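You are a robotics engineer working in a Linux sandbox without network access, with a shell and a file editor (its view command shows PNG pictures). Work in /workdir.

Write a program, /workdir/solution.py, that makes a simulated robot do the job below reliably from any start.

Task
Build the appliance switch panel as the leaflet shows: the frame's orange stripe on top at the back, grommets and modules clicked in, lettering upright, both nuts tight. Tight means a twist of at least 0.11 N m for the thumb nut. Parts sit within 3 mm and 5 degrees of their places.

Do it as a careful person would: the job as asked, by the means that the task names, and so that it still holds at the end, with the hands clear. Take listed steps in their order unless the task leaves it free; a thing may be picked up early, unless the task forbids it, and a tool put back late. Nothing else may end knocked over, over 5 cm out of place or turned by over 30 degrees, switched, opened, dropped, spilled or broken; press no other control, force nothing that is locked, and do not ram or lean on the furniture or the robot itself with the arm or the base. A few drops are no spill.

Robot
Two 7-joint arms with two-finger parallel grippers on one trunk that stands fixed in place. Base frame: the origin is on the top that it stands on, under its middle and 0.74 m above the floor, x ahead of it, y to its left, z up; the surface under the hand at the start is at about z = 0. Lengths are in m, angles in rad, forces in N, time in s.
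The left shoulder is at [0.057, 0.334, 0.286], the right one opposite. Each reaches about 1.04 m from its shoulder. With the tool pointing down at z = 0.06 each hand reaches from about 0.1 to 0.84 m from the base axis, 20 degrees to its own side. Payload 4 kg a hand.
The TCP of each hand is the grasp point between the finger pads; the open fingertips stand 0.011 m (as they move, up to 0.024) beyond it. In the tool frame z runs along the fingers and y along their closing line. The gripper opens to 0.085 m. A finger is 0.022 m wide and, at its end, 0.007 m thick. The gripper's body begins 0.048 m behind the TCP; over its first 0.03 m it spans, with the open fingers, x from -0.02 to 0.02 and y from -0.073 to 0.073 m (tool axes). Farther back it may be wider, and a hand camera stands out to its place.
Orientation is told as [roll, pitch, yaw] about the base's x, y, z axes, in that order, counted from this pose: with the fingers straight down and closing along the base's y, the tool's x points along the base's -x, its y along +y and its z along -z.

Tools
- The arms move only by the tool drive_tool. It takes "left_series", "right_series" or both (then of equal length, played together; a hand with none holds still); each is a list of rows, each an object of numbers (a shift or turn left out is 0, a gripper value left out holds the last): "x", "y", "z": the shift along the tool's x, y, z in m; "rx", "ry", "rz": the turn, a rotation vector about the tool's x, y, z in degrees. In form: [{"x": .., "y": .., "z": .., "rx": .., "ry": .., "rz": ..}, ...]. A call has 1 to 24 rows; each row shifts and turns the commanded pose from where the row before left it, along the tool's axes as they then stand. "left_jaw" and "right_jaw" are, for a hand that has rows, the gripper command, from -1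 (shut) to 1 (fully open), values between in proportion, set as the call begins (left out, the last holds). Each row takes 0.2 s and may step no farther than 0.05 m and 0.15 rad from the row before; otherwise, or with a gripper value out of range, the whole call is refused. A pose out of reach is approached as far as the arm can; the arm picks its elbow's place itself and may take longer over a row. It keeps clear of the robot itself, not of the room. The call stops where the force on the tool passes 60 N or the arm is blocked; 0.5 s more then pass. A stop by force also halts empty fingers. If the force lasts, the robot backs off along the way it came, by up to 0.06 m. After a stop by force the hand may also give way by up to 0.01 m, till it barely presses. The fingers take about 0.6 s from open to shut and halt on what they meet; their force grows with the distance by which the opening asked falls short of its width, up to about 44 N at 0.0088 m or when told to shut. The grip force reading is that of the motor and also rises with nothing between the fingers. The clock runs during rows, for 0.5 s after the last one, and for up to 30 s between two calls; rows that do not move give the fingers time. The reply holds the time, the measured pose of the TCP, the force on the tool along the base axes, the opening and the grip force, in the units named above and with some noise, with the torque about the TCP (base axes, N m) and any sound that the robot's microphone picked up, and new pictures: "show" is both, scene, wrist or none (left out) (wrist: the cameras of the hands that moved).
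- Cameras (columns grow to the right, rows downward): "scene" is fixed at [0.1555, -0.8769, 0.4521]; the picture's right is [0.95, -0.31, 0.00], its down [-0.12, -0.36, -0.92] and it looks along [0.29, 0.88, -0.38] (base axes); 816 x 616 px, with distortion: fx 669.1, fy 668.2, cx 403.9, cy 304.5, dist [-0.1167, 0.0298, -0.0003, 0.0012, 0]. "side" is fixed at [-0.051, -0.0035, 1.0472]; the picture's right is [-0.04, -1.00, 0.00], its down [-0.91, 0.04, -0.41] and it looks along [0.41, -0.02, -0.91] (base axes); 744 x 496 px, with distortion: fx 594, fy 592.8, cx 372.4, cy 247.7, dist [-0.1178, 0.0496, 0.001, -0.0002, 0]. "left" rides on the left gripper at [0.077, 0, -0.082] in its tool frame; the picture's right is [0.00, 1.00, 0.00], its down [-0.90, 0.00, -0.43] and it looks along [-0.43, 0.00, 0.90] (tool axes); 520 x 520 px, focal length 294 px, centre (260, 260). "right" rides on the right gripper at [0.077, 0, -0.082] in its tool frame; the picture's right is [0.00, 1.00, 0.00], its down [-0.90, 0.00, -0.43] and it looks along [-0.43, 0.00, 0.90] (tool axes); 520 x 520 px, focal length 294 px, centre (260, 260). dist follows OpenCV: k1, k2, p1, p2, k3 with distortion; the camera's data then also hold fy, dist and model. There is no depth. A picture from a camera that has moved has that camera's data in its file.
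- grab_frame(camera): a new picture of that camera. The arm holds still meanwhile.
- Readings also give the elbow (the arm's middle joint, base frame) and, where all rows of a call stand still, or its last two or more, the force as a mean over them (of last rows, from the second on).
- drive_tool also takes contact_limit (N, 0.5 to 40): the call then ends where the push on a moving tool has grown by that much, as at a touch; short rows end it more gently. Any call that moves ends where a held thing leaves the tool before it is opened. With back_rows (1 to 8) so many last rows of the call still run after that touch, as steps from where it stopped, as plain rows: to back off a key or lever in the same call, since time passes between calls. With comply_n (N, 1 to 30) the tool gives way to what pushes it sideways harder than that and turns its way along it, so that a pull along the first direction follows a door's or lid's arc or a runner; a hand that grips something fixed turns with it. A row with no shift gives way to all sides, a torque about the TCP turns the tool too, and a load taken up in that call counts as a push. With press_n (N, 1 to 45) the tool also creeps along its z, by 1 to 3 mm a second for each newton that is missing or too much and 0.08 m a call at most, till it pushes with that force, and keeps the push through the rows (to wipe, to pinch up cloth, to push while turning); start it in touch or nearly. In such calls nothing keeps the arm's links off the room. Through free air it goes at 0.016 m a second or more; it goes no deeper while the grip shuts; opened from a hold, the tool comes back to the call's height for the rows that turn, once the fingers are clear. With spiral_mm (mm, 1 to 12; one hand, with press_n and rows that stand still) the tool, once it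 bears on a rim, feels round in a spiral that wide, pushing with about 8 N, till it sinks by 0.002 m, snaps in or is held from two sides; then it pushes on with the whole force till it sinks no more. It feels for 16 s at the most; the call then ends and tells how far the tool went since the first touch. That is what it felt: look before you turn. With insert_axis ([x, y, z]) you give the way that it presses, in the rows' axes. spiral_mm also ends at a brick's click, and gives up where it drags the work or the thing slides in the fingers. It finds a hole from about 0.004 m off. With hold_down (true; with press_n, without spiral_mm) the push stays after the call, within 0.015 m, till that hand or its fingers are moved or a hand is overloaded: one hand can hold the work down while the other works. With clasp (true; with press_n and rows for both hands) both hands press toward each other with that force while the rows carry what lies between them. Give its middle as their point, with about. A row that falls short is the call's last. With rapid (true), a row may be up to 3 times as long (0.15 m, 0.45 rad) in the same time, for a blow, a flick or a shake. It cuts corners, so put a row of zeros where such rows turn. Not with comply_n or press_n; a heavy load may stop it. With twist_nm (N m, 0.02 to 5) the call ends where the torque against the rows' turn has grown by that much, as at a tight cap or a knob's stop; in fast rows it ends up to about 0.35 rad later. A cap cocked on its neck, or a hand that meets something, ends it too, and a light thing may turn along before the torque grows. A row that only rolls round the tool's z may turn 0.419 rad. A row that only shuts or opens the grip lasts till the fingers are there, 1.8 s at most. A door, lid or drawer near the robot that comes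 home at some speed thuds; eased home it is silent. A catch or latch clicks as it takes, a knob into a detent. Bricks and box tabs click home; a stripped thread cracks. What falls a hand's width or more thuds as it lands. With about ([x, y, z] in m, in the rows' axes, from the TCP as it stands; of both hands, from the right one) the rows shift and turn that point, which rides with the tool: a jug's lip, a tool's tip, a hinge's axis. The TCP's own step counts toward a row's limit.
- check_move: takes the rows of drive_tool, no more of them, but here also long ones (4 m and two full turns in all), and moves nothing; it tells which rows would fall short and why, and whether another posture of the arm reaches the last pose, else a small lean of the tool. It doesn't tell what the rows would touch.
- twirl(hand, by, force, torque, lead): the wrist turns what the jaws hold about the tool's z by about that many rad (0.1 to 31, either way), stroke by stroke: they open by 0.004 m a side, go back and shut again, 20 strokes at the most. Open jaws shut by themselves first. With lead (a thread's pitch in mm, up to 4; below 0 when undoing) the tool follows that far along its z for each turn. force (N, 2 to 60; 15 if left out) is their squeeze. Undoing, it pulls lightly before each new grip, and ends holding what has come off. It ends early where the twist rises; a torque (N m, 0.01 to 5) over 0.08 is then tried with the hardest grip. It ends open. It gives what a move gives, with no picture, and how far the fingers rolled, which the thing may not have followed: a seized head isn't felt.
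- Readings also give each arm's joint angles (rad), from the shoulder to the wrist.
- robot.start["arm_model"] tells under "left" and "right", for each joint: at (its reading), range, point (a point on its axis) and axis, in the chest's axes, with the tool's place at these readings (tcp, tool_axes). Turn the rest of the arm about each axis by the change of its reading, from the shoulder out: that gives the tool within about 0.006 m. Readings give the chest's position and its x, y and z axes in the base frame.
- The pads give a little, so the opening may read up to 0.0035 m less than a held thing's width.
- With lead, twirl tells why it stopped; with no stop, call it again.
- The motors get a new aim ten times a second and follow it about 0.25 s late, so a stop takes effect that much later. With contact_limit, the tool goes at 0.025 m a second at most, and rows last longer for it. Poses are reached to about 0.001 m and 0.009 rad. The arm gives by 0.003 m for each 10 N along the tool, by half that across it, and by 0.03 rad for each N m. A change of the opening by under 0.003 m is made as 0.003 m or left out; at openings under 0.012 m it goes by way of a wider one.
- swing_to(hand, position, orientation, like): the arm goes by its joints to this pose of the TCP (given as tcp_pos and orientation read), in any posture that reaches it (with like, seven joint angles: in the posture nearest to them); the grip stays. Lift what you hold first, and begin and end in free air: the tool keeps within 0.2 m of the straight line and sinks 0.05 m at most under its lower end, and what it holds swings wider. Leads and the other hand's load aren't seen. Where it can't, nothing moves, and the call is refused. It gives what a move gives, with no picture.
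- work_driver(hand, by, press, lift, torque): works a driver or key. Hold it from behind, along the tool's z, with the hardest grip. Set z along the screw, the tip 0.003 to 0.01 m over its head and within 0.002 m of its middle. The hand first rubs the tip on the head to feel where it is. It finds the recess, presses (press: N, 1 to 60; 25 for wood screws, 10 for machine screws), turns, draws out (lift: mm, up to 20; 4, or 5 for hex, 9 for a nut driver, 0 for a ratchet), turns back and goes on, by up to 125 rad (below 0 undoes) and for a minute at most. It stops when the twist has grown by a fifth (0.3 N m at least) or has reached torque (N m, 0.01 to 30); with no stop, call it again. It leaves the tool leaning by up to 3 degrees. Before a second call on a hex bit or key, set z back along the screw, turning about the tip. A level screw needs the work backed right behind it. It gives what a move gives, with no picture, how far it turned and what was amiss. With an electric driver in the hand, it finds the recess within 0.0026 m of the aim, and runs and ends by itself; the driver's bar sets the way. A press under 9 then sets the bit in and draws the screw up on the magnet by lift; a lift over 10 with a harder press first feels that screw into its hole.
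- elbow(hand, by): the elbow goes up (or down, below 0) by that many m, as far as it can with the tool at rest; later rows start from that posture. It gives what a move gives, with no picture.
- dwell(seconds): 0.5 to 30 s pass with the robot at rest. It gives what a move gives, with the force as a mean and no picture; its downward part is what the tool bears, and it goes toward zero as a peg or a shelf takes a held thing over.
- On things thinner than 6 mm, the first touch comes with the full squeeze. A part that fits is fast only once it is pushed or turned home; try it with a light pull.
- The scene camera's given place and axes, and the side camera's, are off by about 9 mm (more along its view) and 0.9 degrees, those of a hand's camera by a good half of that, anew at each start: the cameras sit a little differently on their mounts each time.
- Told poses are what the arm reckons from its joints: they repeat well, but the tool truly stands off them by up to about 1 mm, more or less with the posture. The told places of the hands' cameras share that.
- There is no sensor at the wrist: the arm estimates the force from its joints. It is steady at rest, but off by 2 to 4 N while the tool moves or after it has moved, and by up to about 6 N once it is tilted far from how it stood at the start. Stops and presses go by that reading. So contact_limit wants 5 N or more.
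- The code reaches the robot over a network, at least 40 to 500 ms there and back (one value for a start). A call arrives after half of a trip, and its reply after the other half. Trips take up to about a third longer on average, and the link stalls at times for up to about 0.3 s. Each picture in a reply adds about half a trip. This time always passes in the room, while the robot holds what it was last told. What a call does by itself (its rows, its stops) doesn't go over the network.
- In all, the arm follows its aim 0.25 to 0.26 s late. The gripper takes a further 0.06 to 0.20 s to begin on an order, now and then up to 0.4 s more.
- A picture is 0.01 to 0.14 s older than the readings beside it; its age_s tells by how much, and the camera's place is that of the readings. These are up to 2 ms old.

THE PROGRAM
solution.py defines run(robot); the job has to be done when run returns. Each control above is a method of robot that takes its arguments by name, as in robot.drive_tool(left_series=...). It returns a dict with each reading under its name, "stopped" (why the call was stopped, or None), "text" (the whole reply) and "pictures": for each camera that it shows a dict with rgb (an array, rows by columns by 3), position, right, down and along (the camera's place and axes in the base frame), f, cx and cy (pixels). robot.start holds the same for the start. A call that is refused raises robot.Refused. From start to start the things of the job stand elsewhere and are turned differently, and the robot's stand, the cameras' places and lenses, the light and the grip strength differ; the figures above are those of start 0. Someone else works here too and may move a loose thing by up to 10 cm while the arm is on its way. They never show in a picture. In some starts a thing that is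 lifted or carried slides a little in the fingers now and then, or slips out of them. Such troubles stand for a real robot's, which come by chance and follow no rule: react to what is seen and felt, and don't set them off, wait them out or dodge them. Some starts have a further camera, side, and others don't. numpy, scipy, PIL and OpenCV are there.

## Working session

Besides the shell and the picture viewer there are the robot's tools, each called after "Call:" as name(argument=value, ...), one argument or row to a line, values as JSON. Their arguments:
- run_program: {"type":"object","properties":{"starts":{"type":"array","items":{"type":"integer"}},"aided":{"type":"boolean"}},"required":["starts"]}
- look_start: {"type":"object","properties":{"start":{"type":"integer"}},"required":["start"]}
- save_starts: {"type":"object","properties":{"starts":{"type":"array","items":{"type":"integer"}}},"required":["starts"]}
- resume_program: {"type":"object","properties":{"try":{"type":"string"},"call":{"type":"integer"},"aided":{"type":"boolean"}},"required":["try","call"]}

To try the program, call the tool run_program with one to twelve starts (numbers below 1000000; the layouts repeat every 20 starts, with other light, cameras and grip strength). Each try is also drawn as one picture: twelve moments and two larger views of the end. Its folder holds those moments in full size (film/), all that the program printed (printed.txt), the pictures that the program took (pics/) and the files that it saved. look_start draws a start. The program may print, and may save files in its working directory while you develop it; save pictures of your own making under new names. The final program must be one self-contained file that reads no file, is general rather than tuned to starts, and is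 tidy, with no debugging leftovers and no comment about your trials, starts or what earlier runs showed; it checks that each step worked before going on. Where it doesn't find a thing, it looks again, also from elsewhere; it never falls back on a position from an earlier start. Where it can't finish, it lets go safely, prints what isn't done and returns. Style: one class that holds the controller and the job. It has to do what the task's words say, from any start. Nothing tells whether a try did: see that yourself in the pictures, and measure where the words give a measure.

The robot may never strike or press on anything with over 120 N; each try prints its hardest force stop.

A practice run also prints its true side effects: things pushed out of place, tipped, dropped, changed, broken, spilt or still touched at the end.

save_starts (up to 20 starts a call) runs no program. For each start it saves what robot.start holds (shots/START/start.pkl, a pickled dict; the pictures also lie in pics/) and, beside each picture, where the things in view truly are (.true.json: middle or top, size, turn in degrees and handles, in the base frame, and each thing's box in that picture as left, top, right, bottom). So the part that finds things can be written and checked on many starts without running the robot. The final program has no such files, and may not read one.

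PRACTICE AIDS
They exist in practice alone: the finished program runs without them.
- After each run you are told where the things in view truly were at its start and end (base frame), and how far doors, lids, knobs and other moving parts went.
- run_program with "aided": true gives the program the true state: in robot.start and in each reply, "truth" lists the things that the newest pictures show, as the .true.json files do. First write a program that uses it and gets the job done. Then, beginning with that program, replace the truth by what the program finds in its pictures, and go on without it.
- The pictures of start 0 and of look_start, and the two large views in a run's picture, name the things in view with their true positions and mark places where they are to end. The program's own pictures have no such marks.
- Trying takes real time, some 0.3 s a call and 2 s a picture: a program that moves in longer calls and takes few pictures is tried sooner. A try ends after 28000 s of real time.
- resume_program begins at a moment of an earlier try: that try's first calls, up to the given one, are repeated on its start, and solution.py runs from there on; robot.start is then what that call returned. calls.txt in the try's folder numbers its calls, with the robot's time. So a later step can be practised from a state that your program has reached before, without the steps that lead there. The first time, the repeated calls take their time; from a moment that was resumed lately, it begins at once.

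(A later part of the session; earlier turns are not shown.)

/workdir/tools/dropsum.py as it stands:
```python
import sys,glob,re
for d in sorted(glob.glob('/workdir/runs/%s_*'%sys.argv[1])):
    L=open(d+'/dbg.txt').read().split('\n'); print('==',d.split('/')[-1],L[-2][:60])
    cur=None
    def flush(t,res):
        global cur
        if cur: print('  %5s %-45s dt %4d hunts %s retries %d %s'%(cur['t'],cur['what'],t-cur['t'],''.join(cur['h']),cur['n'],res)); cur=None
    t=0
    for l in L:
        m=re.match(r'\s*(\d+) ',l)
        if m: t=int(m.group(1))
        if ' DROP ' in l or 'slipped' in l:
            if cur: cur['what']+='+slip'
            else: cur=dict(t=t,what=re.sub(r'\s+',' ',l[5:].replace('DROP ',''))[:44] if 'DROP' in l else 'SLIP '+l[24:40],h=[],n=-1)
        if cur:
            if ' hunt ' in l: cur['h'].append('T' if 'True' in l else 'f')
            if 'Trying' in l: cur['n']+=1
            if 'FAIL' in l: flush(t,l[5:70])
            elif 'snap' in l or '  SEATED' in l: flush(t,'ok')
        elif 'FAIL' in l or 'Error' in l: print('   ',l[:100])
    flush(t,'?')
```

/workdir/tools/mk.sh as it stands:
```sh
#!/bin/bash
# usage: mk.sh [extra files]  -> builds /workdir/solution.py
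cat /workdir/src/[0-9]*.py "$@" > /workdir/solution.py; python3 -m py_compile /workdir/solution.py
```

Call:
run_program(
  starts=[132,133,134,135,136,137,138,139,140,141,142,143],
  aided=true,
)

```text
start 132: the program ran to its end; ended at 2304 s after 1270 calls; force stops 0; side effects: none; picture: runs/030_start132/film.png
truly, at the start (base frame, m): grid frame middle [0.225, -0.202, 0.012], turned -94.0 degrees; brown fuse carrier middle [0.332, 0.484, 0.016], turned 128.0 degrees; red fuse carrier middle [0.528, 0.346, 0.016], turned 135.0 degrees; brown fuse carrier middle [0.182, -0.074, 0.016], turned 134.0 degrees; red fuse carrier middle [0.201, 0.203, 0.016], turned -28.0 degrees; brass cover plate middle [0.495, -0.199, 0.017], turned -85.0 degrees; cable grommet middle [0.165, -0.024, 0.009], turned 56.0 degrees; cable grommet middle [0.364, -0.084, 0.009], turned 137.0 degrees; blue rocker module middle [0.494, 0.265, 0.012], turned -66.0 degrees; fuse module middle [0.355, 0.205, 0.012], turned 92.0 degrees; yellow rocker module middle [0.558, 0.445, 0.012], turned -161.0 degrees; fuse module middle [0.313, 0.304, 0.012], turned 115.0 degrees; green rocker module middle [0.508, 0.16, 0.012], turned -172.0 degrees; fuse module middle [0.386, 0.333, 0.018], turned -77.0 degrees; black rocker module middle [0.407, 0.385, 0.02], turned -107.0 degrees; fuse module middle [0.253, 0.409, 0.012], turned -130.0 degrees
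truly, at the end (base frame, m): grid frame middle [0.366, 0.06, 0.062], turned -90.0 degrees; brown fuse carrier middle [0.335, 0.098, 0.076], turned 90.0 degrees; red fuse carrier middle [0.335, 0.073, 0.076], turned 90.0 degrees; brown fuse carrier middle [0.334, 0.047, 0.076], turned 90.0 degrees; red fuse carrier middle [0.334, 0.021, 0.076], turned -90.0 degrees; brass cover plate middle [0.366, 0.061, 0.067], turned -90.0 degrees; cable grommet middle [0.365, 0.034, 0.024], turned 127.0 degrees; cable grommet middle [0.365, 0.086, 0.024], turned 170.0 degrees; blue rocker module middle [0.397, 0.099, 0.064], turned -90.0 degrees; fuse module middle [0.335, 0.021, 0.062], turned -90.0 degrees; yellow rocker module middle [0.397, 0.073, 0.064], turned -91.0 degrees; fuse module middle [0.335, 0.047, 0.062], turned -90.0 degrees; green rocker module middle [0.397, 0.047, 0.064], turned -90.0 degrees; fuse module middle [0.335, 0.099, 0.062], turned -90.0 degrees; black rocker module middle [0.397, 0.021, 0.064], turned -90.0 degrees; fuse module middle [0.335, 0.073, 0.062], turned -90.0 degrees
fitted 18

start 133: the program ran to its end; ended at 2593 s after 1437 calls; force stops 0; side effects: none; picture: runs/030_start133/film.png
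truly, at the start (base frame, m): grid frame middle [0.231, -0.193, 0.018], turned -87.0 degrees; brown fuse carrier middle [0.11, 0.183, 0.016], turned -64.0 degrees; red fuse carrier middle [0.282, 0.395, 0.016], turned 51.0 degrees; brown fuse carrier middle [0.19, 0.048, 0.016], turned -43.0 degrees; red fuse carrier middle [0.463, 0.365, 0.016], turned 128.0 degrees; brass cover plate middle [0.451, -0.141, 0.017], turned -88.0 degrees; cable grommet middle [0.223, -0.023, 0.009], turned -31.0 degrees; cable grommet middle [0.321, -0.043, 0.009], turned -49.0 degrees; blue rocker module middle [0.43, 0.29, 0.012], turned 112.0 degrees; fuse module middle [0.22, 0.281, 0.012], turned -154.0 degrees; yellow rocker module middle [0.447, 0.435, 0.012], turned -76.0 degrees; fuse module middle [0.352, 0.275, 0.018], turned -59.0 degrees; green rocker module middle [0.449, 0.186, 0.012], turned -73.0 degrees; fuse module middle [0.296, 0.343, 0.018], turned -109.0 degrees; black rocker module middle [0.399, 0.363, 0.02], turned -72.0 degrees; fuse module middle [0.18, 0.403, 0.012], turned 81.0 degrees
truly, at the end (base frame, m): grid frame middle [0.315, 0.11, 0.062], turned -90.0 degrees; brown fuse carrier middle [0.284, 0.149, 0.076], turned -90.0 degrees; red fuse carrier middle [0.284, 0.071, 0.076], turned 89.0 degrees; brown fuse carrier middle [0.284, 0.097, 0.076], turned 90.0 degrees; red fuse carrier middle [0.284, 0.123, 0.076], turned 90.0 degrees; brass cover plate middle [0.315, 0.11, 0.067], turned -90.0 degrees; cable grommet middle [0.315, 0.084, 0.024], turned -63.0 degrees; cable grommet middle [0.315, 0.136, 0.024], turned 41.0 degrees; blue rocker module middle [0.347, 0.149, 0.064], turned -90.0 degrees; fuse module middle [0.285, 0.123,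 0.062], turned -90.0 degrees; yellow rocker module middle [0.347, 0.123, 0.064], turned -90.0 degrees; fuse module middle [0.285, 0.149, 0.062], turned -90.0 degrees; green rocker module middle [0.346, 0.097, 0.064], turned -91.0 degrees; fuse module middle [0.284, 0.097, 0.062], turned 90.0 degrees; black rocker module middle [0.346, 0.071, 0.064], turned -91.0 degrees; fuse module middle [0.284, 0.071, 0.062], turned 90.0 degrees
fitted 18

start 134: the program ran to its end; ended at 2405 s after 1209 calls; force stops 0; side effects: none; picture: runs/030_start134/film.png
truly, at the start (base frame, m): grid frame middle [0.247, -0.309, 0.014], turned -92.0 degrees; brown fuse carrier middle [0.545, -0.008, 0.016], turned -154.0 degrees; red fuse carrier middle [0.396, 0.241, 0.016], turned 168.0 degrees; brown fuse carrier middle [0.656, 0.237, 0.016], turned -168.0 degrees; red fuse carrier middle [0.621, 0.287, 0.016], turned 101.0 degrees; brass cover plate middle [0.496, -0.303, 0.017], turned -92.0 degrees; cable grommet middle [0.216, -0.099, 0.009], turned 129.0 degrees; cable grommet middle [0.502, -0.125, 0.009], turned -180.0 degrees; blue rocker module middle [0.513, 0.153, 0.012], turned 98.0 degrees; fuse module middle [0.326, 0.124, 0.018], turned -81.0 degrees; yellow rocker module middle [0.393, 0.407, 0.012], turned 179.0 degrees; fuse module middle [0.422, 0.171, 0.018], turned -80.0 degrees; green rocker module middle [0.448, 0.108, 0.012], turned -22.0 degrees; fuse module middle [0.258, 0.256, 0.018], turned -63.0 degrees; black rocker module middle [0.489, 0.224, 0.02], turned -117.0 degrees; fuse module middle [0.434, 0.308, 0.012], turned -162.0 degrees
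truly, at the end (base frame, m): grid frame middle [0.365, -0.039, 0.062], turned -90.0 degrees; brown fuse carrier middle [0.334, 0.0, 0.076], turned -90.0 degrees; red fuse carrier middle [0.335, -0.026, 0.076], turned 90.0 degrees; brown fuse carrier middle [0.335, -0.052, 0.076], turned -90.0 degrees; red fuse carrier middle [0.334, -0.078, 0.076], turned -90.0 degrees; brass cover plate middle [0.366, -0.039, 0.067], turned -90.0 degrees; cable grommet middle [0.365, -0.014, 0.024], turned 39.0 degrees; cable grommet middle [0.365, -0.066, 0.024], turned 169.0 degrees; blue rocker module middle [0.397, 0.0, 0.064], turned -90.0 degrees; fuse module middle [0.335, -0.026, 0.062], turned -90.0 degrees; yellow rocker module middle [0.397, -0.026, 0.064], turned -91.0 degrees; fuse module middle [0.335, 0.0, 0.062], turned -90.0 degrees; green rocker module middle [0.396, -0.052, 0.064], turned -91.0 degrees; fuse module middle [0.334, -0.078, 0.062], turned 90.0 degrees; black rocker module middle [0.396, -0.078, 0.064], turned -91.0 degrees; fuse module middle [0.334, -0.052, 0.062], turned 90.0 degrees
fitted 18

start 135: the program ran to its end; ended at 2115 s after 1061 calls; force stops 0; side effects: none; picture: runs/030_start135/film.png
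truly, at the start (base frame, m): grid frame middle [0.191, -0.181, 0.014], turned -100.0 degrees; brown fuse carrier middle [0.506, 0.181, 0.016], turned -105.0 degrees; red fuse carrier middle [0.507, 0.248, 0.016], turned 144.0 degrees; brown fuse carrier middle [0.364, -0.032, 0.016], turned 153.0 degrees; red fuse carrier middle [0.213, 0.319, 0.016], turned 169.0 degrees; brass cover plate middle [0.447, -0.148, 0.017], turned -90.0 degrees; cable grommet middle [0.093, 0.066, 0.009], turned 144.0 degrees; cable grommet middle [0.3, -0.043, 0.009], turned 91.0 degrees; blue rocker module middle [0.496, 0.31, 0.02], turned -126.0 degrees; fuse module middle [0.255, 0.261, 0.012], turned -56.0 degrees; yellow rocker module middle [0.511, 0.41, 0.02], turned -88.0 degrees; fuse module middle [0.328, 0.293, 0.012], turned -64.0 degrees; green rocker module middle [0.423, 0.292, 0.02], turned -112.0 degrees; fuse module middle [0.196, 0.393, 0.012], turned -108.0 degrees; black rocker module middle [0.432, 0.37, 0.02], turned -128.0 degrees; fuse module middle [0.359, 0.492, 0.012], turned -94.0 degrees
truly, at the end (base frame, m): grid frame middle [0.316, 0.109, 0.062], turned -90.0 degrees; brown fuse carrier middle [0.285, 0.096, 0.076], turned 90.0 degrees; red fuse carrier middle [0.285, 0.123, 0.076], turned 90.0 degrees; brown fuse carrier middle [0.284, 0.148, 0.076], turned 89.0 degrees; red fuse carrier middle [0.284, 0.071, 0.076], turned -90.0 degrees; brass cover plate middle [0.316, 0.109, 0.067], turned -90.0 degrees; cable grommet middle [0.315, 0.084, 0.024], turned 56.0 degrees; cable grommet middle [0.315, 0.136, 0.024], turned 3.0 degrees; blue rocker module middle [0.347, 0.148, 0.064], turned -90.0 degrees; fuse module middle [0.285, 0.07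, 0.062], turned -90.0 degrees; yellow rocker module middle [0.347, 0.122, 0.064], turned -90.0 degrees; fuse module middle [0.285, 0.096, 0.062], turned 90.0 degrees; green rocker module middle [0.347, 0.096, 0.064], turned -90.0 degrees; fuse module middle [0.285, 0.122, 0.062], turned 90.0 degrees; black rocker module middle [0.347, 0.07, 0.064], turned -90.0 degrees; fuse module middle [0.285, 0.148, 0.062], turned 90.0 degrees
fitted 18

start 136: the program ran to its end; ended at 3054 s after 1488 calls; force stops 0; side effects: none; picture: runs/030_start136/film.png
truly, at the start (base frame, m): grid frame middle [0.319, -0.16, 0.018], turned -84.0 degrees; brown fuse carrier middle [0.219, 0.024, 0.016], turned -34.0 degrees; red fuse carrier middle [0.473, 0.068, 0.016], turned 169.0 degrees; brown fuse carrier middle [0.487, 0.129, 0.016], turned -14.0 degrees; red fuse carrier middle [0.527, 0.084, 0.016], turned -37.0 degrees; brass cover plate middle [0.497, -0.147, 0.017], turned -100.0 degrees; cable grommet middle [0.185, 0.086, 0.009], turned -36.0 degrees; cable grommet middle [0.295, -0.024, 0.009], turned 5.0 degrees; blue rocker module middle [0.545, 0.341, 0.012], turned 121.0 degrees; fuse module middle [0.333, 0.256, 0.012], turned -85.0 degrees; yellow rocker module middle [0.449, 0.47, 0.012], turned 37.0 degrees; fuse module middle [0.396, 0.312, 0.012], turned -86.0 degrees; green rocker module middle [0.471, 0.303, 0.012], turned 35.0 degrees; fuse module middle [0.247, 0.355, 0.012], turned 157.0 degrees; black rocker module middle [0.464, 0.387, 0.012], turned 149.0 degrees; fuse module middle [0.275, 0.508, 0.012], turned 104.0 degrees
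truly, at the end (base frame, m): grid frame middle [0.365, 0.111, 0.062], turned -90.0 degrees; brown fuse carrier middle [0.334, 0.15, 0.076], turned -90.0 degrees; red fuse carrier middle [0.334, 0.124, 0.076], turned 89.0 degrees; brown fuse carrier middle [0.334, 0.098, 0.076], turned -90.0 degrees; red fuse carrier middle [0.334, 0.072, 0.076], turned -90.0 degrees; brass cover plate middle [0.366, 0.11, 0.067], turned -90.0 degrees; cable grommet middle [0.365, 0.136, 0.024], turned 52.0 degrees; cable grommet middle [0.365, 0.084, 0.024], turned 146.0 degrees; blue rocker module middle [0.397, 0.149, 0.064], turned -91.0 degrees; fuse module middle [0.334, 0.098, 0.062], turned -90.0 degrees; yellow rocker module middle [0.397, 0.123, 0.064], turned -90.0 degrees; fuse module middle [0.335, 0.15, 0.062], turned -90.0 degrees; green rocker module middle [0.396, 0.097, 0.064], turned -90.0 degrees; fuse module middle [0.335, 0.124, 0.062], turned 89.0 degrees; black rocker module middle [0.396, 0.071, 0.064], turned -90.0 degrees; fuse module middle [0.334, 0.072, 0.062], turned 90.0 degrees
fitted 18

start 137: the program ran to its end; ended at 2212 s after 1118 calls; force stops 0; side effects: none; picture: runs/030_start137/film.png
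truly, at the start (base frame, m): grid frame middle [0.325, -0.285, 0.018], turned -78.0 degrees; brown fuse carrier middle [0.565, 0.159, 0.016], turned 24.0 degrees; red fuse carrier middle [0.323, 0.315, 0.016], turned 10.0 degrees; brown fuse carrier middle [0.536, 0.019, 0.016], turned 124.0 degrees; red fuse carrier middle [0.329, 0.404, 0.016], turned 78.0 degrees; brass cover plate middle [0.498, -0.239, 0.017], turned -89.0 degrees; cable grommet middle [0.195, -0.006, 0.009], turned -83.0 degrees; cable grommet middle [0.386, -0.167, 0.009], turned -179.0 degrees; blue rocker module middle [0.347, 0.157, 0.02], turned -120.0 degrees; fuse module middle [0.449, 0.143, 0.012], turned -125.0 degrees; yellow rocker module middle [0.418, 0.359, 0.02], turned -124.0 degrees; fuse module middle [0.325, 0.256, 0.018], turned -111.0 degrees; green rocker module middle [0.482, 0.212, 0.012], turned -36.0 degrees; fuse module middle [0.394, 0.28, 0.012], turned 27.0 degrees; black rocker module middle [0.477, 0.291, 0.012], turned -120.0 degrees; fuse module middle [0.23, 0.267, 0.012], turned 154.0 degrees
truly, at the end (base frame, m): grid frame middle [0.365, 0.011, 0.062], turned -90.0 degrees; brown fuse carrier middle [0.334, 0.05, 0.076], turned 89.0 degrees; red fuse carrier middle [0.334, -0.027, 0.076], turned 90.0 degrees; brown fuse carrier middle [0.334, -0.002, 0.076], turned -90.0 degrees; red fuse carrier middle [0.334, 0.024, 0.076], turned 90.0 degrees; brass cover plate middle [0.366, 0.011, 0.067], turned -90.0 degrees; cable grommet middle [0.365, 0.036, 0.024], turned 2.0 degrees; cable grommet middle [0.365, -0.016, 0.024], turned 52.0 degrees; blue rocker module middle [0.397, 0.05, 0.064], turned -90.0 degrees; fuse module middle [0.334, 0.024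, 0.062], turned -90.0 degrees; yellow rocker module middle [0.396, 0.024, 0.064], turned -90.0 degrees; fuse module middle [0.335, 0.05, 0.062], turned -90.0 degrees; green rocker module middle [0.396, -0.002, 0.064], turned -91.0 degrees; fuse module middle [0.334, -0.028, 0.062], turned -90.0 degrees; black rocker module middle [0.396, -0.028, 0.064], turned -90.0 degrees; fuse module middle [0.334, -0.002, 0.062], turned -90.0 degrees
fitted 18

start 138: the program ran to its end; ended at 2552 s after 1134 calls; force stops 0; side effects: none; picture: runs/030_start138/film.png
truly, at the start (base frame, m): grid frame middle [0.295, -0.304, 0.018], turned -118.0 degrees; brown fuse carrier middle [0.568, 0.078, 0.016], turned -24.0 degrees; red fuse carrier middle [0.142, 0.216, 0.016], turned 62.0 degrees; brown fuse carrier middle [0.268, 0.33, 0.016], turned 23.0 degrees; red fuse carrier middle [0.295, 0.239, 0.016], turned 118.0 degrees; brass cover plate middle [0.49, -0.237, 0.017], turned -95.0 degrees; cable grommet middle [0.174, -0.092, 0.009], turned 80.0 degrees; cable grommet middle [0.325, -0.13, 0.009], turned -174.0 degrees; blue rocker module middle [0.495, 0.198, 0.02], turned -81.0 degrees; fuse module middle [0.327, 0.171, 0.018], turned -97.0 degrees; yellow rocker module middle [0.488, 0.363, 0.02], turned -110.0 degrees; fuse module middle [0.429, 0.211, 0.018], turned -124.0 degrees; green rocker module middle [0.491, 0.082, 0.012], turned 45.0 degrees; fuse module middle [0.349, 0.281, 0.012], turned 7.0 degrees; black rocker module middle [0.472, 0.288, 0.012], turned -126.0 degrees; fuse module middle [0.411, 0.375, 0.012], turned 141.0 degrees
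truly, at the end (base frame, m): grid frame middle [0.366, 0.01, 0.062], turned -90.0 degrees; brown fuse carrier middle [0.335, 0.049, 0.076], turned -91.0 degrees; red fuse carrier middle [0.334, -0.029, 0.076], turned 90.0 degrees; brown fuse carrier middle [0.335, -0.004, 0.076], turned 90.0 degrees; red fuse carrier middle [0.335, 0.023, 0.076], turned 90.0 degrees; brass cover plate middle [0.366, 0.01, 0.067], turned -90.0 degrees; cable grommet middle [0.365, -0.016, 0.024], turned 91.0 degrees; cable grommet middle [0.365, 0.036, 0.024], turned -83.0 degrees; blue rocker module middle [0.397, 0.049, 0.064], turned -90.0 degrees; fuse module middle [0.335, 0.023, 0.062], turned -90.0 degrees; yellow rocker module middle [0.397, 0.023, 0.064], turned -90.0 degrees; fuse module middle [0.335, 0.049, 0.062], turned -90.0 degrees; green rocker module middle [0.397, -0.003, 0.064], turned -90.0 degrees; fuse module middle [0.335, -0.003, 0.062], turned -90.0 degrees; black rocker module middle [0.397, -0.029, 0.064], turned -90.0 degrees; fuse module middle [0.335, -0.029, 0.062], turned 90.0 degrees
fitted 18

start 139: the program ran to its end; ended at 2908 s after 1352 calls; force stops 0; side effects: none; picture: runs/030_start139/film.png
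truly, at the start (base frame, m): grid frame middle [0.213, -0.286, 0.018], turned -94.0 degrees; brown fuse carrier middle [0.113, 0.133, 0.016], turned -86.0 degrees; red fuse carrier middle [0.05, 0.209, 0.016], turned -147.0 degrees; brown fuse carrier middle [0.096, -0.026, 0.016], turned -60.0 degrees; red fuse carrier middle [0.455, 0.164, 0.016], turned 135.0 degrees; brass cover plate middle [0.404, -0.249, 0.017], turned -80.0 degrees; cable grommet middle [0.165, -0.134, 0.009], turned -140.0 degrees; cable grommet middle [0.367, -0.114, 0.009], turned -131.0 degrees; blue rocker module middle [0.43, 0.237, 0.02], turned -116.0 degrees; fuse module middle [0.228, 0.197, 0.012], turned 2.0 degrees; yellow rocker module middle [0.517, 0.343, 0.012], turned -171.0 degrees; fuse module middle [0.151, 0.244, 0.012], turned 98.0 degrees; green rocker module middle [0.373, 0.179, 0.02], turned -94.0 degrees; fuse module middle [0.283, 0.276, 0.012], turned 163.0 degrees; black rocker module middle [0.425, 0.293, 0.02], turned -92.0 degrees; fuse module middle [0.296, 0.428, 0.012], turned -11.0 degrees
truly, at the end (base frame, m): grid frame middle [0.266, 0.01, 0.062], turned -90.0 degrees; brown fuse carrier middle [0.234, 0.049, 0.076], turned -91.0 degrees; red fuse carrier middle [0.234, -0.029, 0.076], turned -91.0 degrees; brown fuse carrier middle [0.234, -0.003, 0.076], turned -90.0 degrees; red fuse carrier middle [0.235, 0.023, 0.076], turned -90.0 degrees; brass cover plate middle [0.266, 0.011, 0.067], turned -90.0 degrees; cable grommet middle [0.265, -0.016, 0.024], turned 123.0 degrees; cable grommet middle [0.265, 0.036, 0.024], turned -129.0 degrees; blue rocker module middle [0.297, 0.049, 0.064], turned -90.0 degrees; fuse module middle [0.235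, -0.029, 0.062], turned -90.0 degrees; yellow rocker module middle [0.297, 0.023, 0.064], turned -90.0 degrees; fuse module middle [0.235, 0.023, 0.062], turned -90.0 degrees; green rocker module middle [0.297, -0.003, 0.064], turned -90.0 degrees; fuse module middle [0.235, 0.049, 0.062], turned -90.0 degrees; black rocker module middle [0.297, -0.029, 0.064], turned -90.0 degrees; fuse module middle [0.235, -0.003, 0.062], turned -90.0 degrees
fitted 18

start 140: the program ran to its end; ended at 2545 s after 1447 calls; force stops 0; side effects: none; picture: runs/030_start140/film.png
truly, at the start (base frame, m): grid frame middle [0.297, -0.343, 0.018], turned -78.0 degrees; brown fuse carrier middle [0.148, 0.065, 0.016], turned 52.0 degrees; red fuse carrier middle [0.299, 0.072, 0.016], turned 131.0 degrees; brown fuse carrier middle [0.49, 0.094, 0.016], turned 65.0 degrees; red fuse carrier middle [0.548, 0.296, 0.016], turned -3.0 degrees; brass cover plate middle [0.5, -0.295, 0.017], turned -90.0 degrees; cable grommet middle [0.348, -0.17, 0.009], turned -145.0 degrees; cable grommet middle [0.328, -0.229, 0.009], turned 110.0 degrees; blue rocker module middle [0.545, 0.143, 0.012], turned 5.0 degrees; fuse module middle [0.378, 0.101, 0.018], turned -72.0 degrees; yellow rocker module middle [0.519, 0.396, 0.012], turned 102.0 degrees; fuse module middle [0.355, 0.167, 0.012], turned 67.0 degrees; green rocker module middle [0.464, 0.164, 0.02], turned -109.0 degrees; fuse module middle [0.281, 0.193, 0.012], turned 1.0 degrees; black rocker module middle [0.546, 0.231, 0.012], turned 165.0 degrees; fuse module middle [0.446, 0.231, 0.012], turned -164.0 degrees
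truly, at the end (base frame, m): grid frame middle [0.365, -0.039, 0.062], turned -90.0 degrees; brown fuse carrier middle [0.334, -0.052, 0.076], turned 90.0 degrees; red fuse carrier middle [0.334, -0.026, 0.076], turned 90.0 degrees; brown fuse carrier middle [0.334, 0.0, 0.076], turned 89.0 degrees; red fuse carrier middle [0.334, -0.078, 0.076], turned 90.0 degrees; brass cover plate middle [0.365, -0.039, 0.067], turned -90.0 degrees; cable grommet middle [0.365, -0.066, 0.024], turned 148.0 degrees; cable grommet middle [0.365, -0.014, 0.024], turned 22.0 degrees; blue rocker module middle [0.397, -0.001, 0.064], turned -91.0 degrees; fuse module middle [0.335, 0.0, 0.062], turned -90.0 degrees; yellow rocker module middle [0.396, -0.027, 0.064], turned -90.0 degrees; fuse module middle [0.334, -0.052, 0.062], turned 90.0 degrees; green rocker module middle [0.396, -0.053, 0.064], turned -90.0 degrees; fuse module middle [0.334, -0.078, 0.062], turned -90.0 degrees; black rocker module middle [0.396, -0.079, 0.064], turned -90.0 degrees; fuse module middle [0.334, -0.026, 0.062], turned -90.0 degrees
fitted 18

start 141: the program ran to its end; ended at 2075 s after 1137 calls; force stops 0; side effects: none; picture: runs/030_start141/film.png
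truly, at the start (base frame, m): grid frame middle [0.219, -0.233, 0.012], turned -74.0 degrees; brown fuse carrier middle [0.385, 0.44, 0.016], turned -49.0 degrees; red fuse carrier middle [0.179, 0.035, 0.016], turned 65.0 degrees; brown fuse carrier middle [0.509, 0.086, 0.016], turned 150.0 degrees; red fuse carrier middle [0.44, 0.329, 0.016], turned -73.0 degrees; brass cover plate middle [0.515, -0.2, 0.017], turned -81.0 degrees; cable grommet middle [0.393, -0.12, 0.009], turned 22.0 degrees; cable grommet middle [0.281, -0.1, 0.009], turned -95.0 degrees; blue rocker module middle [0.476, 0.271, 0.02], turned -107.0 degrees; fuse module middle [0.327, 0.225, 0.018], turned -94.0 degrees; yellow rocker module middle [0.546, 0.401, 0.012], turned 156.0 degrees; fuse module middle [0.312, 0.269, 0.018], turned -90.0 degrees; green rocker module middle [0.492, 0.207, 0.012], turned -115.0 degrees; fuse module middle [0.332, 0.345, 0.012], turned -77.0 degrees; black rocker module middle [0.46, 0.379, 0.02], turned -121.0 degrees; fuse module middle [0.5, 0.5, 0.012], turned 47.0 degrees
truly, at the end (base frame, m): grid frame middle [0.365, 0.059, 0.062], turned -90.0 degrees; brown fuse carrier middle [0.334, 0.099, 0.076], turned -90.0 degrees; red fuse carrier middle [0.334, 0.073, 0.076], turned 90.0 degrees; brown fuse carrier middle [0.334, 0.047, 0.076], turned -90.0 degrees; red fuse carrier middle [0.333, 0.021, 0.076], turned 89.0 degrees; brass cover plate middle [0.365, 0.06, 0.067], turned -91.0 degrees; cable grommet middle [0.365, 0.086, 0.024], turned -67.0 degrees; cable grommet middle [0.365, 0.034, 0.024], turned 175.0 degrees; blue rocker module middle [0.396, 0.098, 0.064], turned -90.0 degrees; fuse module middle [0.334, 0.099, 0.062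], turned -90.0 degrees; yellow rocker module middle [0.396, 0.072, 0.064], turned -90.0 degrees; fuse module middle [0.334, 0.073, 0.062], turned -90.0 degrees; green rocker module middle [0.396, 0.046, 0.064], turned -90.0 degrees; fuse module middle [0.334, 0.047, 0.062], turned -90.0 degrees; black rocker module middle [0.396, 0.02, 0.064], turned -90.0 degrees; fuse module middle [0.334, 0.021, 0.062], turned 89.0 degrees
fitted 18

start 142: the program ran to its end; ended at 2347 s after 1147 calls; force stops 0; side effects: none; picture: runs/030_start142/film.png
truly, at the start (base frame, m): grid frame middle [0.225, -0.238, 0.018], turned -85.0 degrees; brown fuse carrier middle [0.376, 0.099, 0.016], turned 35.0 degrees; red fuse carrier middle [0.189, 0.51, 0.016], turned -94.0 degrees; brown fuse carrier middle [0.139, 0.288, 0.016], turned 55.0 degrees; red fuse carrier middle [0.465, 0.23, 0.016], turned -32.0 degrees; brass cover plate middle [0.401, -0.193, 0.017], turned -93.0 degrees; cable grommet middle [0.168, -0.099, 0.009], turned 15.0 degrees; cable grommet middle [0.245, -0.13, 0.009], turned 24.0 degrees; blue rocker module middle [0.442, 0.143, 0.012], turned 87.0 degrees; fuse module middle [0.327, 0.195, 0.012], turned 19.0 degrees; yellow rocker module middle [0.448, 0.426, 0.012], turned 67.0 degrees; fuse module middle [0.247, 0.283, 0.012], turned 10.0 degrees; green rocker module middle [0.401, 0.209, 0.012], turned 9.0 degrees; fuse module middle [0.324, 0.317, 0.012], turned 147.0 degrees; black rocker module middle [0.412, 0.315, 0.012], turned 17.0 degrees; fuse module middle [0.349, 0.413, 0.012], turned 53.0 degrees
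truly, at the end (base frame, m): grid frame middle [0.265, 0.061, 0.062], turned -91.0 degrees; brown fuse carrier middle [0.234, 0.1, 0.076], turned 89.0 degrees; red fuse carrier middle [0.234, 0.022, 0.076], turned 89.0 degrees; brown fuse carrier middle [0.234, 0.048, 0.076], turned 90.0 degrees; red fuse carrier middle [0.234, 0.074, 0.076], turned -91.0 degrees; brass cover plate middle [0.265, 0.061, 0.067], turned -91.0 degrees; cable grommet middle [0.265, 0.034, 0.024], turned 104.0 degrees; cable grommet middle [0.265, 0.086, 0.024], turned 47.0 degrees; blue rocker module middle [0.297, 0.099, 0.064], turned -91.0 degrees; fuse module middle [0.234, 0.022, 0.062], turned 89.0 degrees; yellow rocker module middle [0.296, 0.073, 0.064], turned -90.0 degrees; fuse module middle [0.234, 0.048, 0.062], turned 90.0 degrees; green rocker module middle [0.296, 0.047, 0.064], turned -90.0 degrees; fuse module middle [0.234, 0.074, 0.062], turned -91.0 degrees; black rocker module middle [0.296, 0.021, 0.064], turned -90.0 degrees; fuse module middle [0.235, 0.1, 0.062], turned 89.0 degrees
fitted 18

start 143: the program ran to its end; ended at 1874 s after 944 calls; force stops 0; side effects: none; picture: runs/030_start143/film.png
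truly, at the start (base frame, m): grid frame middle [0.226, -0.289, 0.018], turned -89.0 degrees; brown fuse carrier middle [0.488, 0.343, 0.016], turned -74.0 degrees; red fuse carrier middle [0.197, 0.405, 0.016], turned 9.0 degrees; brown fuse carrier middle [0.531, 0.234, 0.016], turned -56.0 degrees; red fuse carrier middle [0.449, 0.059, 0.016], turned 19.0 degrees; brass cover plate middle [0.455, -0.246, 0.017], turned -91.0 degrees; cable grommet middle [0.208, -0.162, 0.009], turned -146.0 degrees; cable grommet middle [0.314, -0.146, 0.009], turned -59.0 degrees; blue rocker module middle [0.441, 0.215, 0.012], turned 18.0 degrees; fuse module middle [0.255, 0.184, 0.012], turned 138.0 degrees; yellow rocker module middle [0.374, 0.405, 0.012], turned 166.0 degrees; fuse module middle [0.233, 0.254, 0.012], turned 9.0 degrees; green rocker module middle [0.428, 0.145, 0.02], turned -82.0 degrees; fuse module middle [0.326, 0.222, 0.012], turned 133.0 degrees; black rocker module middle [0.428, 0.319, 0.02], turned -125.0 degrees; fuse module middle [0.357, 0.322, 0.012], turned -51.0 degrees
truly, at the end (base frame, m): grid frame middle [0.316, 0.01, 0.062], turned -90.0 degrees; brown fuse carrier middle [0.285, -0.003, 0.076], turned -90.0 degrees; red fuse carrier middle [0.285, -0.029, 0.076], turned -92.0 degrees; brown fuse carrier middle [0.284, 0.049, 0.076], turned -90.0 degrees; red fuse carrier middle [0.285, 0.024, 0.076], turned 90.0 degrees; brass cover plate middle [0.316, 0.01, 0.067], turned -90.0 degrees; cable grommet middle [0.315, -0.016, 0.024], turned -57.0 degrees; cable grommet middle [0.315, 0.036, 0.024], turned 29.0 degrees; blue rocker module middle [0.347, 0.049, 0.064], turned -90.0 degrees; fuse module middle [0.285, 0.023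, 0.062], turned -90.0 degrees; yellow rocker module middle [0.347, 0.023, 0.064], turned -90.0 degrees; fuse module middle [0.285, -0.003, 0.062], turned -90.0 degrees; green rocker module middle [0.347, -0.003, 0.064], turned -90.0 degrees; fuse module middle [0.285, 0.049, 0.062], turned -90.0 degrees; black rocker module middle [0.347, -0.029, 0.064], turned -90.0 degrees; fuse module middle [0.285, -0.029, 0.062], turned -90.0 degrees
fitted 18
```

```bash
cd /workdir; python3 tools/dropsum.py 030 | cut -c1-130; grep -h "FAIL\|Traceback" runs/030_*/dbg.txt; grep -h "^Trying" runs/030_*/dbg.txt | sed 's/the \(blue\|yellow\|green\|black\) rocker/X/;s/the \(brown\|red\) carrier/X/;s/the \(fuse module\|grommet\|nut\|frame\|cover\)/X/' | sort | uniq -c | sort -rn
```

```text
== 030_start132 2304 END fitted 18 pics 148 real 3074 cpu 235
    188 panel grommet at [-34. -2. 128.]              dt   64 hunts T retries 0 ok
    273 route grommet at [ 25. 0. 128.]               dt   64 hunts T retries 0 ok
    446 route yellow rocker at [-354. 139. 88.]       dt   70 hunts  retries 0 ok
    633 panel black rocker at [ 37. 36. 153.]         dt   69 hunts T retries 0 ok
    821 route fuse module at [-200. -37. 88.]         dt   64 hunts  retries 0 ok
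    965 route fuse module at [-147. -77. 87.]         dt   63 hunts  retries 0 ok
   1046 route brown carrier at [ 85. -118. 154.]      dt  145 hunts f retries 0 ok
   1412 panel red carrier at [ 57. -69. 146.]         dt  188 hunts f retries 0 ok
   1952 route nut at [ -1. 92. 140.]                  dt  341 hunts T retries 0 ok
== 030_start133 2593 END fitted 18 pics 162 real 3439 cpu 409
    218 route grommet at [ 93. -59. 140.]             dt  211 hunts T retries 0 ok
    459 panel frame at [ -1. 30. 131.]                dt   65 hunts T retries 0 ok
    614 route yellow rocker at [-259. 102. 139.]      dt   51 hunts  retries 0 ok
    742 panel green rocker at [ 13. 31. 148.]         dt  137 hunts T retries 0 ok
    915 route black rocker at [ 39. 31. 146.]         dt  115 hunts T retries 0 ok
   1084 route fuse module at [-189. 86. 98.]          dt   64 hunts  retries 0 ok
   1362 route brown carrier at [ 9. -65. 153.]+slip   dt  211 hunts TT retries 1 ok
   1681 panel brown carrier at [ 12. -31. 148.]       dt  169 hunts T retries 0 ok
   1887 route red carrier at [-267. 4. 93.]           dt   79 hunts  retries 0 ok
   1981 route cover at [213. 120. 139.]               dt   51 hunts  retries 0 ok
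   2054 panel nut at [-59. -0. 137.]                  dt  274 hunts T retries 0 ok
== 030_start134 2405 END fitted 18 pics 136 real 3300 cpu 375
    212 route grommet at [ 73. 127. 93.]              dt   54 hunts  retries 0 ok
    335 route grommet at [200. 143. 89.]              dt   96 hunts T retries 0 ok
    787 panel black rocker at [ 39. 31. 154.]         dt  213 hunts T retries 0 ok
   1056 route fuse module at [-12. -31. 145.]         dt   95 hunts T retries 0 ok
   1172 route fuse module at [-53. -28. 157.]         dt  147 hunts f retries 0 ok
   1508 route red carrier at [-88. 98. 153.]          dt  159 hunts T retries 0 ok
   1880 panel nut at [-60. 0. 136.]                   dt  265 hunts T retries 0 ok
== 030_start135 2115 END fitted 18 pics 129 real 3018 cpu 286
    259 SLIP frame slipped ou+slip                    dt  156 hunts T retries 3 ok
    515 panel green rocker at [ 10. 26. 161.]         dt   64 hunts T retries 0 ok
   1038 route brown carrier at [ 12. -31. 143.]       dt  374 hunts ffT retries 0 ok
   1470 SLIP cover slipped ou+slip                    dt  369 hunts TT retries 1 ok
== 030_start136 3054 END fitted 18 pics 164 real 3843 cpu 445
    203 route grommet at [ 57. -32. 139.]+slip        dt  177 hunts T retries 1 ok
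    435 route grommet at [-189. -71. 88.]             dt  149 hunts  retries 0 ok
   1111 SLIP fuse module slip                         dt   79 hunts  retries 0 ok
   1391 panel red carrier at [-33. -96. 151.]         dt  139 hunts T retries 0 ok
   1684 SLIP red carrier slip+slip                    dt  445 hunts T retries 1 ok
   2461 route nut at [ 42. 56. 141.]                  dt  583 hunts TT retries 2 ok
== 030_start137 2212 END fitted 18 pics 124 real 2958 cpu 193
    205 route grommet at [-26. -1. 129.]              dt  119 hunts T retries 0 ok
    472 panel yellow rocker at [-61. -25. 159.]       dt  118 hunts T retries 0 ok
    671 panel green rocker at [-12. 26. 155.]         dt   95 hunts T retries 0 ok
   1124 route brown carrier at [-21. 130. 153.]       dt  220 hunts T retries 0 ok
   1572 panel nut at [-49. -45. 130.]                 dt  337 hunts T retries 0 ok
== 030_start138 2552 END fitted 18 pics 145 real 3363 cpu 400
    288 route grommet at [ 83. -109. 105.]            dt   70 hunts  retries 0 ok
    392 panel frame at [-41. -20. 122.]               dt   73 hunts T retries 0 ok
    486 panel blue rocker at [-38. 31. 156.]          dt  131 hunts T retries 0 ok
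    799 route black rocker at [-280. 102. 87.]        dt  160 hunts T retries 0 ok
   1056 route fuse module at [-349. 54. 87.]          dt   86 hunts  retries 0 ok
   1939 SLIP cover slipped ou                         dt   36 hunts  retries 0 ok
   1998 panel nut at [-61. -0. 135.]                  dt  301 hunts T retries 0 ok
== 030_start139 2908 END fitted 18 pics 151 real 3861 cpu 541
    355 route grommet at [ 101. -171. 140.]           dt   78 hunts  retries 0 ok
    496 panel blue rocker at [-40. 30. 148.]          dt  151 hunts T retries 0 ok
    685 route yellow rocker at [-345. 221. 86.]       dt   77 hunts  retries 0 ok
    784 route green rocker at [-58. 75. 157.]         dt  189 hunts f retries 0 ok
   1212 SLIP fuse module slip                         dt  144 hunts  retries 0 ok
   1708 SLIP red carrier slip                         dt  117 hunts T retries 0 ok
   1876 panel nut at [ 3. -14. 136.]+slip+slip+slip   dt  611 hunts TTT retries 4 ok
   2515 route nut at [ 16. 166. 87.]                  dt  374 hunts T retries 0 ok
== 030_start140 2545 END fitted 18 pics 157 real 3314 cpu 261
    228 panel grommet at [ 27. 12. 136.]+slip         dt  255 hunts Tf retries 2 ok
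    745 SLIP blue rocker slip                         dt  113 hunts T retries 0 ok
    993 route black rocker at [-264. 118. 87.]        dt   68 hunts  retries 0 ok
   1110 route fuse module at [-248. 137. 90.]         dt   70 hunts  retries 0 ok
   1394 panel red carrier at [-12. -32. 152.]         dt  133 hunts T retries 1 ok
   1884 panel cover at [-15. 1. 148.]                 dt   51 hunts T retries 0 ok
   1951 route nut at [-57. 14. 140.]                  dt  314 hunts T retries 0 ok
== 030_start141 2075 END fitted 18 pics 129 real 2961 cpu 282
    276 panel frame at [-34. 42. 129.]                dt   55 hunts T retries 0 ok
    347 panel blue rocker at [-32. 62. 156.]          dt  107 hunts T retries 0 ok
    757 panel fuse module at [ 1. -37. 149.]          dt   93 hunts T retries 0 ok
    930 panel brown carrier at [-60. -27. 148.]       dt  143 hunts T retries 0 ok
   1088 panel red carrier at [-13. -32. 146.]         dt  119 hunts T retries 0 ok
   1270 panel brown carrier at [ 14. -32. 142.]       dt  201 hunts T retries 0 ok
== 030_start142 2346 END fitted 18 pics 127 real 3145 cpu 236
    273 panel grommet at [-25. -1. 133.]              dt   74 hunts T retries 0 ok
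    824 panel fuse module at [ 14. -3. 146.]          dt  133 hunts T retries 0 ok
   1046 route fuse module at [-258. 130. 86.]         dt   71 hunts  retries 0 ok
   1142 route fuse module at [-100. 167. 89.]         dt  194 hunts  retries 0 ok
   1561 route red carrier at [-287. 150. 94.]         dt   77 hunts  retries 0 ok
   1689 panel nut at [-89. 6. 136.]                   dt  308 hunts T retries 0 ok
   2018 panel nut at [ 88. 62. 131.]                  dt  316 hunts T retries 0 ok
== 030_start143 1874 END fitted 18 pics 103 real 2771 cpu 187
    877 panel fuse module at [ 38. -31. 160.]         dt  115 hunts T retries 0 ok
   1166 route red carrier at [-184. 90. 92.]          dt  134 hunts  retries 0 ok
   1598 panel nut at [ 60. -1. 135.]                  dt  260 hunts T retries 0 ok
     75 Trying again, since dropped.
     14 Trying again, since X slipped out of the fingers.
      6 Trying again, since the fingers did not close on X as they should.
      3 Trying again, since the right hand found no way to X.
      1 Trying again, since X would not go into its seat.
      1 Trying again, since X was not where it had been seen.
      1 Trying again, since X looked different from close by.
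```

```bash
cd /workdir; rm -rf /tmp/src_030; cp -r src /tmp/src_030; tools/mk.sh; wc -l solution.py; awk 'length>120{print FILENAME": "FNR}' solution.py; sed -n 1,32p solution.py; echo ...; grep -n "print(\|open(\|pickle\|truth\|time\.\|TODO\|start [0-9]" solution.py; echo; grep -n "^\s*#" solution.py | grep -v -- "-----" | cut -c1-150; grep -n "^class " solution.py; python3 - <<'E'
import ast,re
s=open('/workdir/solution.py').read(); t=ast.parse(s)
names=[n.name for n in ast.walk(t) if isinstance(n,(ast.FunctionDef,ast.ClassDef))]
for n in t.body:
    if isinstance(n,ast.Assign): names+=[x.id for tg in n.targets for x in ast.walk(tg) if isinstance(x,ast.Name)]
    if isinstance(n,(ast.Import,ast.ImportFrom)): names+=[a.asname or a.name for a in n.names]
print('unused:',[n for n in names if len(re.findall(r'\b%s\b'%re.escape(n),s))<2])
E
```

```text
2119 solution.py
"""Builds the appliance switch panel with two arms and their hand cameras.

Lengths are in mm and poses are 4 x 4 matrices, in the base frame unless said otherwise.
Panel axes: x to the right, y to the back (toward the leaflet), z up from the bench.
"""
from contextlib import suppress
from itertools import cycle, product
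from types import SimpleNamespace as Record

import cv2
import numpy as np
from scipy.ndimage import gaussian_filter1d
from scipy.optimize import least_squares
from scipy.spatial.transform import Rotation

X, Y, Z = np.eye(3)
QUARTER = np.pi / 2
HALF_TURN = np.diag([-1.0, -1, 1, 1])


# ---------------------------------------------------------------- geometry

def turn(vector):
    """The rotation matrix of a rotation vector."""
    return cv2.Rodrigues(np.asarray(vector, float))[0]


def turn_vector(matrix):
    return Rotation.from_matrix(matrix).as_rotvec()


def pose(at=(0, 0, 0), axes=None):
...
311:def footprint(view, things, margin=0):
1257:        view.hidden = footprint(view, hand_boxes(tool, gap)[:7], 3 if hand in self.panel else 25)
1260:        covered = view.hidden | footprint(view, np.vstack([self.obstacles(), self.load(tool)]), 4)
1299:        """Views of a point from all round, from other sides than the last time."""
1475:        taken = footprint(view, np.vstack([self.leaflet] + [self.room_of(part) for part in alike]))
1586:        taken = footprint(view, np.vstack([self.obstacles(), self.load(view.tool)]), 1)
2083:                print(f'Trying again, since {setback}.')
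2101:            print('The panel is built.')
2103:            print(f'Stopped, since {error}. Not fitted:', ', '.join(kind for kind, _ in STEPS[len(self.fitted):]))

229:    # The high end of the rocker, at -y, is the foot of its lettering.
424:# How each paint looks beside the bench: lightness and its spread, warmth, greenness,
425:# and the spread along and across its hue.
444:# The ways in which a thing can lie, as its direction that then points down.
454:# The height and the half sizes of the rectangles by which the large things are found.
462:# A round outline is easily seen where there is none, so it has to fit better than others.
675:    # Only the modules are about as likely to lie as to stand.
729:    # A face is lit by which way it looks and by how far it stands out.
820:    # With all angles at zero the arm points straight up, and each joint turns about y or z, one way or the other.
898:# The panel as the leaflet shows it, step by step: each part's kind and its seat in the panel's axes.
904:# The room that the box takes, about where the leaflet leans behind it, and the wall behind that, in the panel's axes.
911:# Points of the bench to look at for parts, in the panel's axes, and the cells in which its free places are kept.
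914:# The distance and the camera's headings for a first look over the bench, and for a second.
916:# The views of a thing from all round, each as the camera's heading, the hand's lean and the distance.
920:# The grips in which a part is fitted: the fingertips' place on it, the hand's heading and the width between the pads.
931:# The grips in which a part is stood up or shifted: its widths along x, y and z, and the height of its waist.
934:# The height of a part's bottom at which it meets the rim of its seat, and the force that drives it home.
938:# The height of the fingertips while they turn a nut, just clear of the modules, and the twist that it gets, in N m.
968:                # Pads that stop short of a round part's middle squeeze it out.
1239:            # Fingers that still bear on something are caught on it.
1480:        # A nut does not stand out from the cover by its colour.
1568:            # A faint outline will do for a part that is seen from close by where it was expected.
1826:        # The outline of a grommet is too round to tell a tilt by.
2006:            # Fingers that ride up over the nut's cap have to take it lower down.
999:class Setback(Exception):
1003:class PanelBuilder:
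unused: ['__init__']
```

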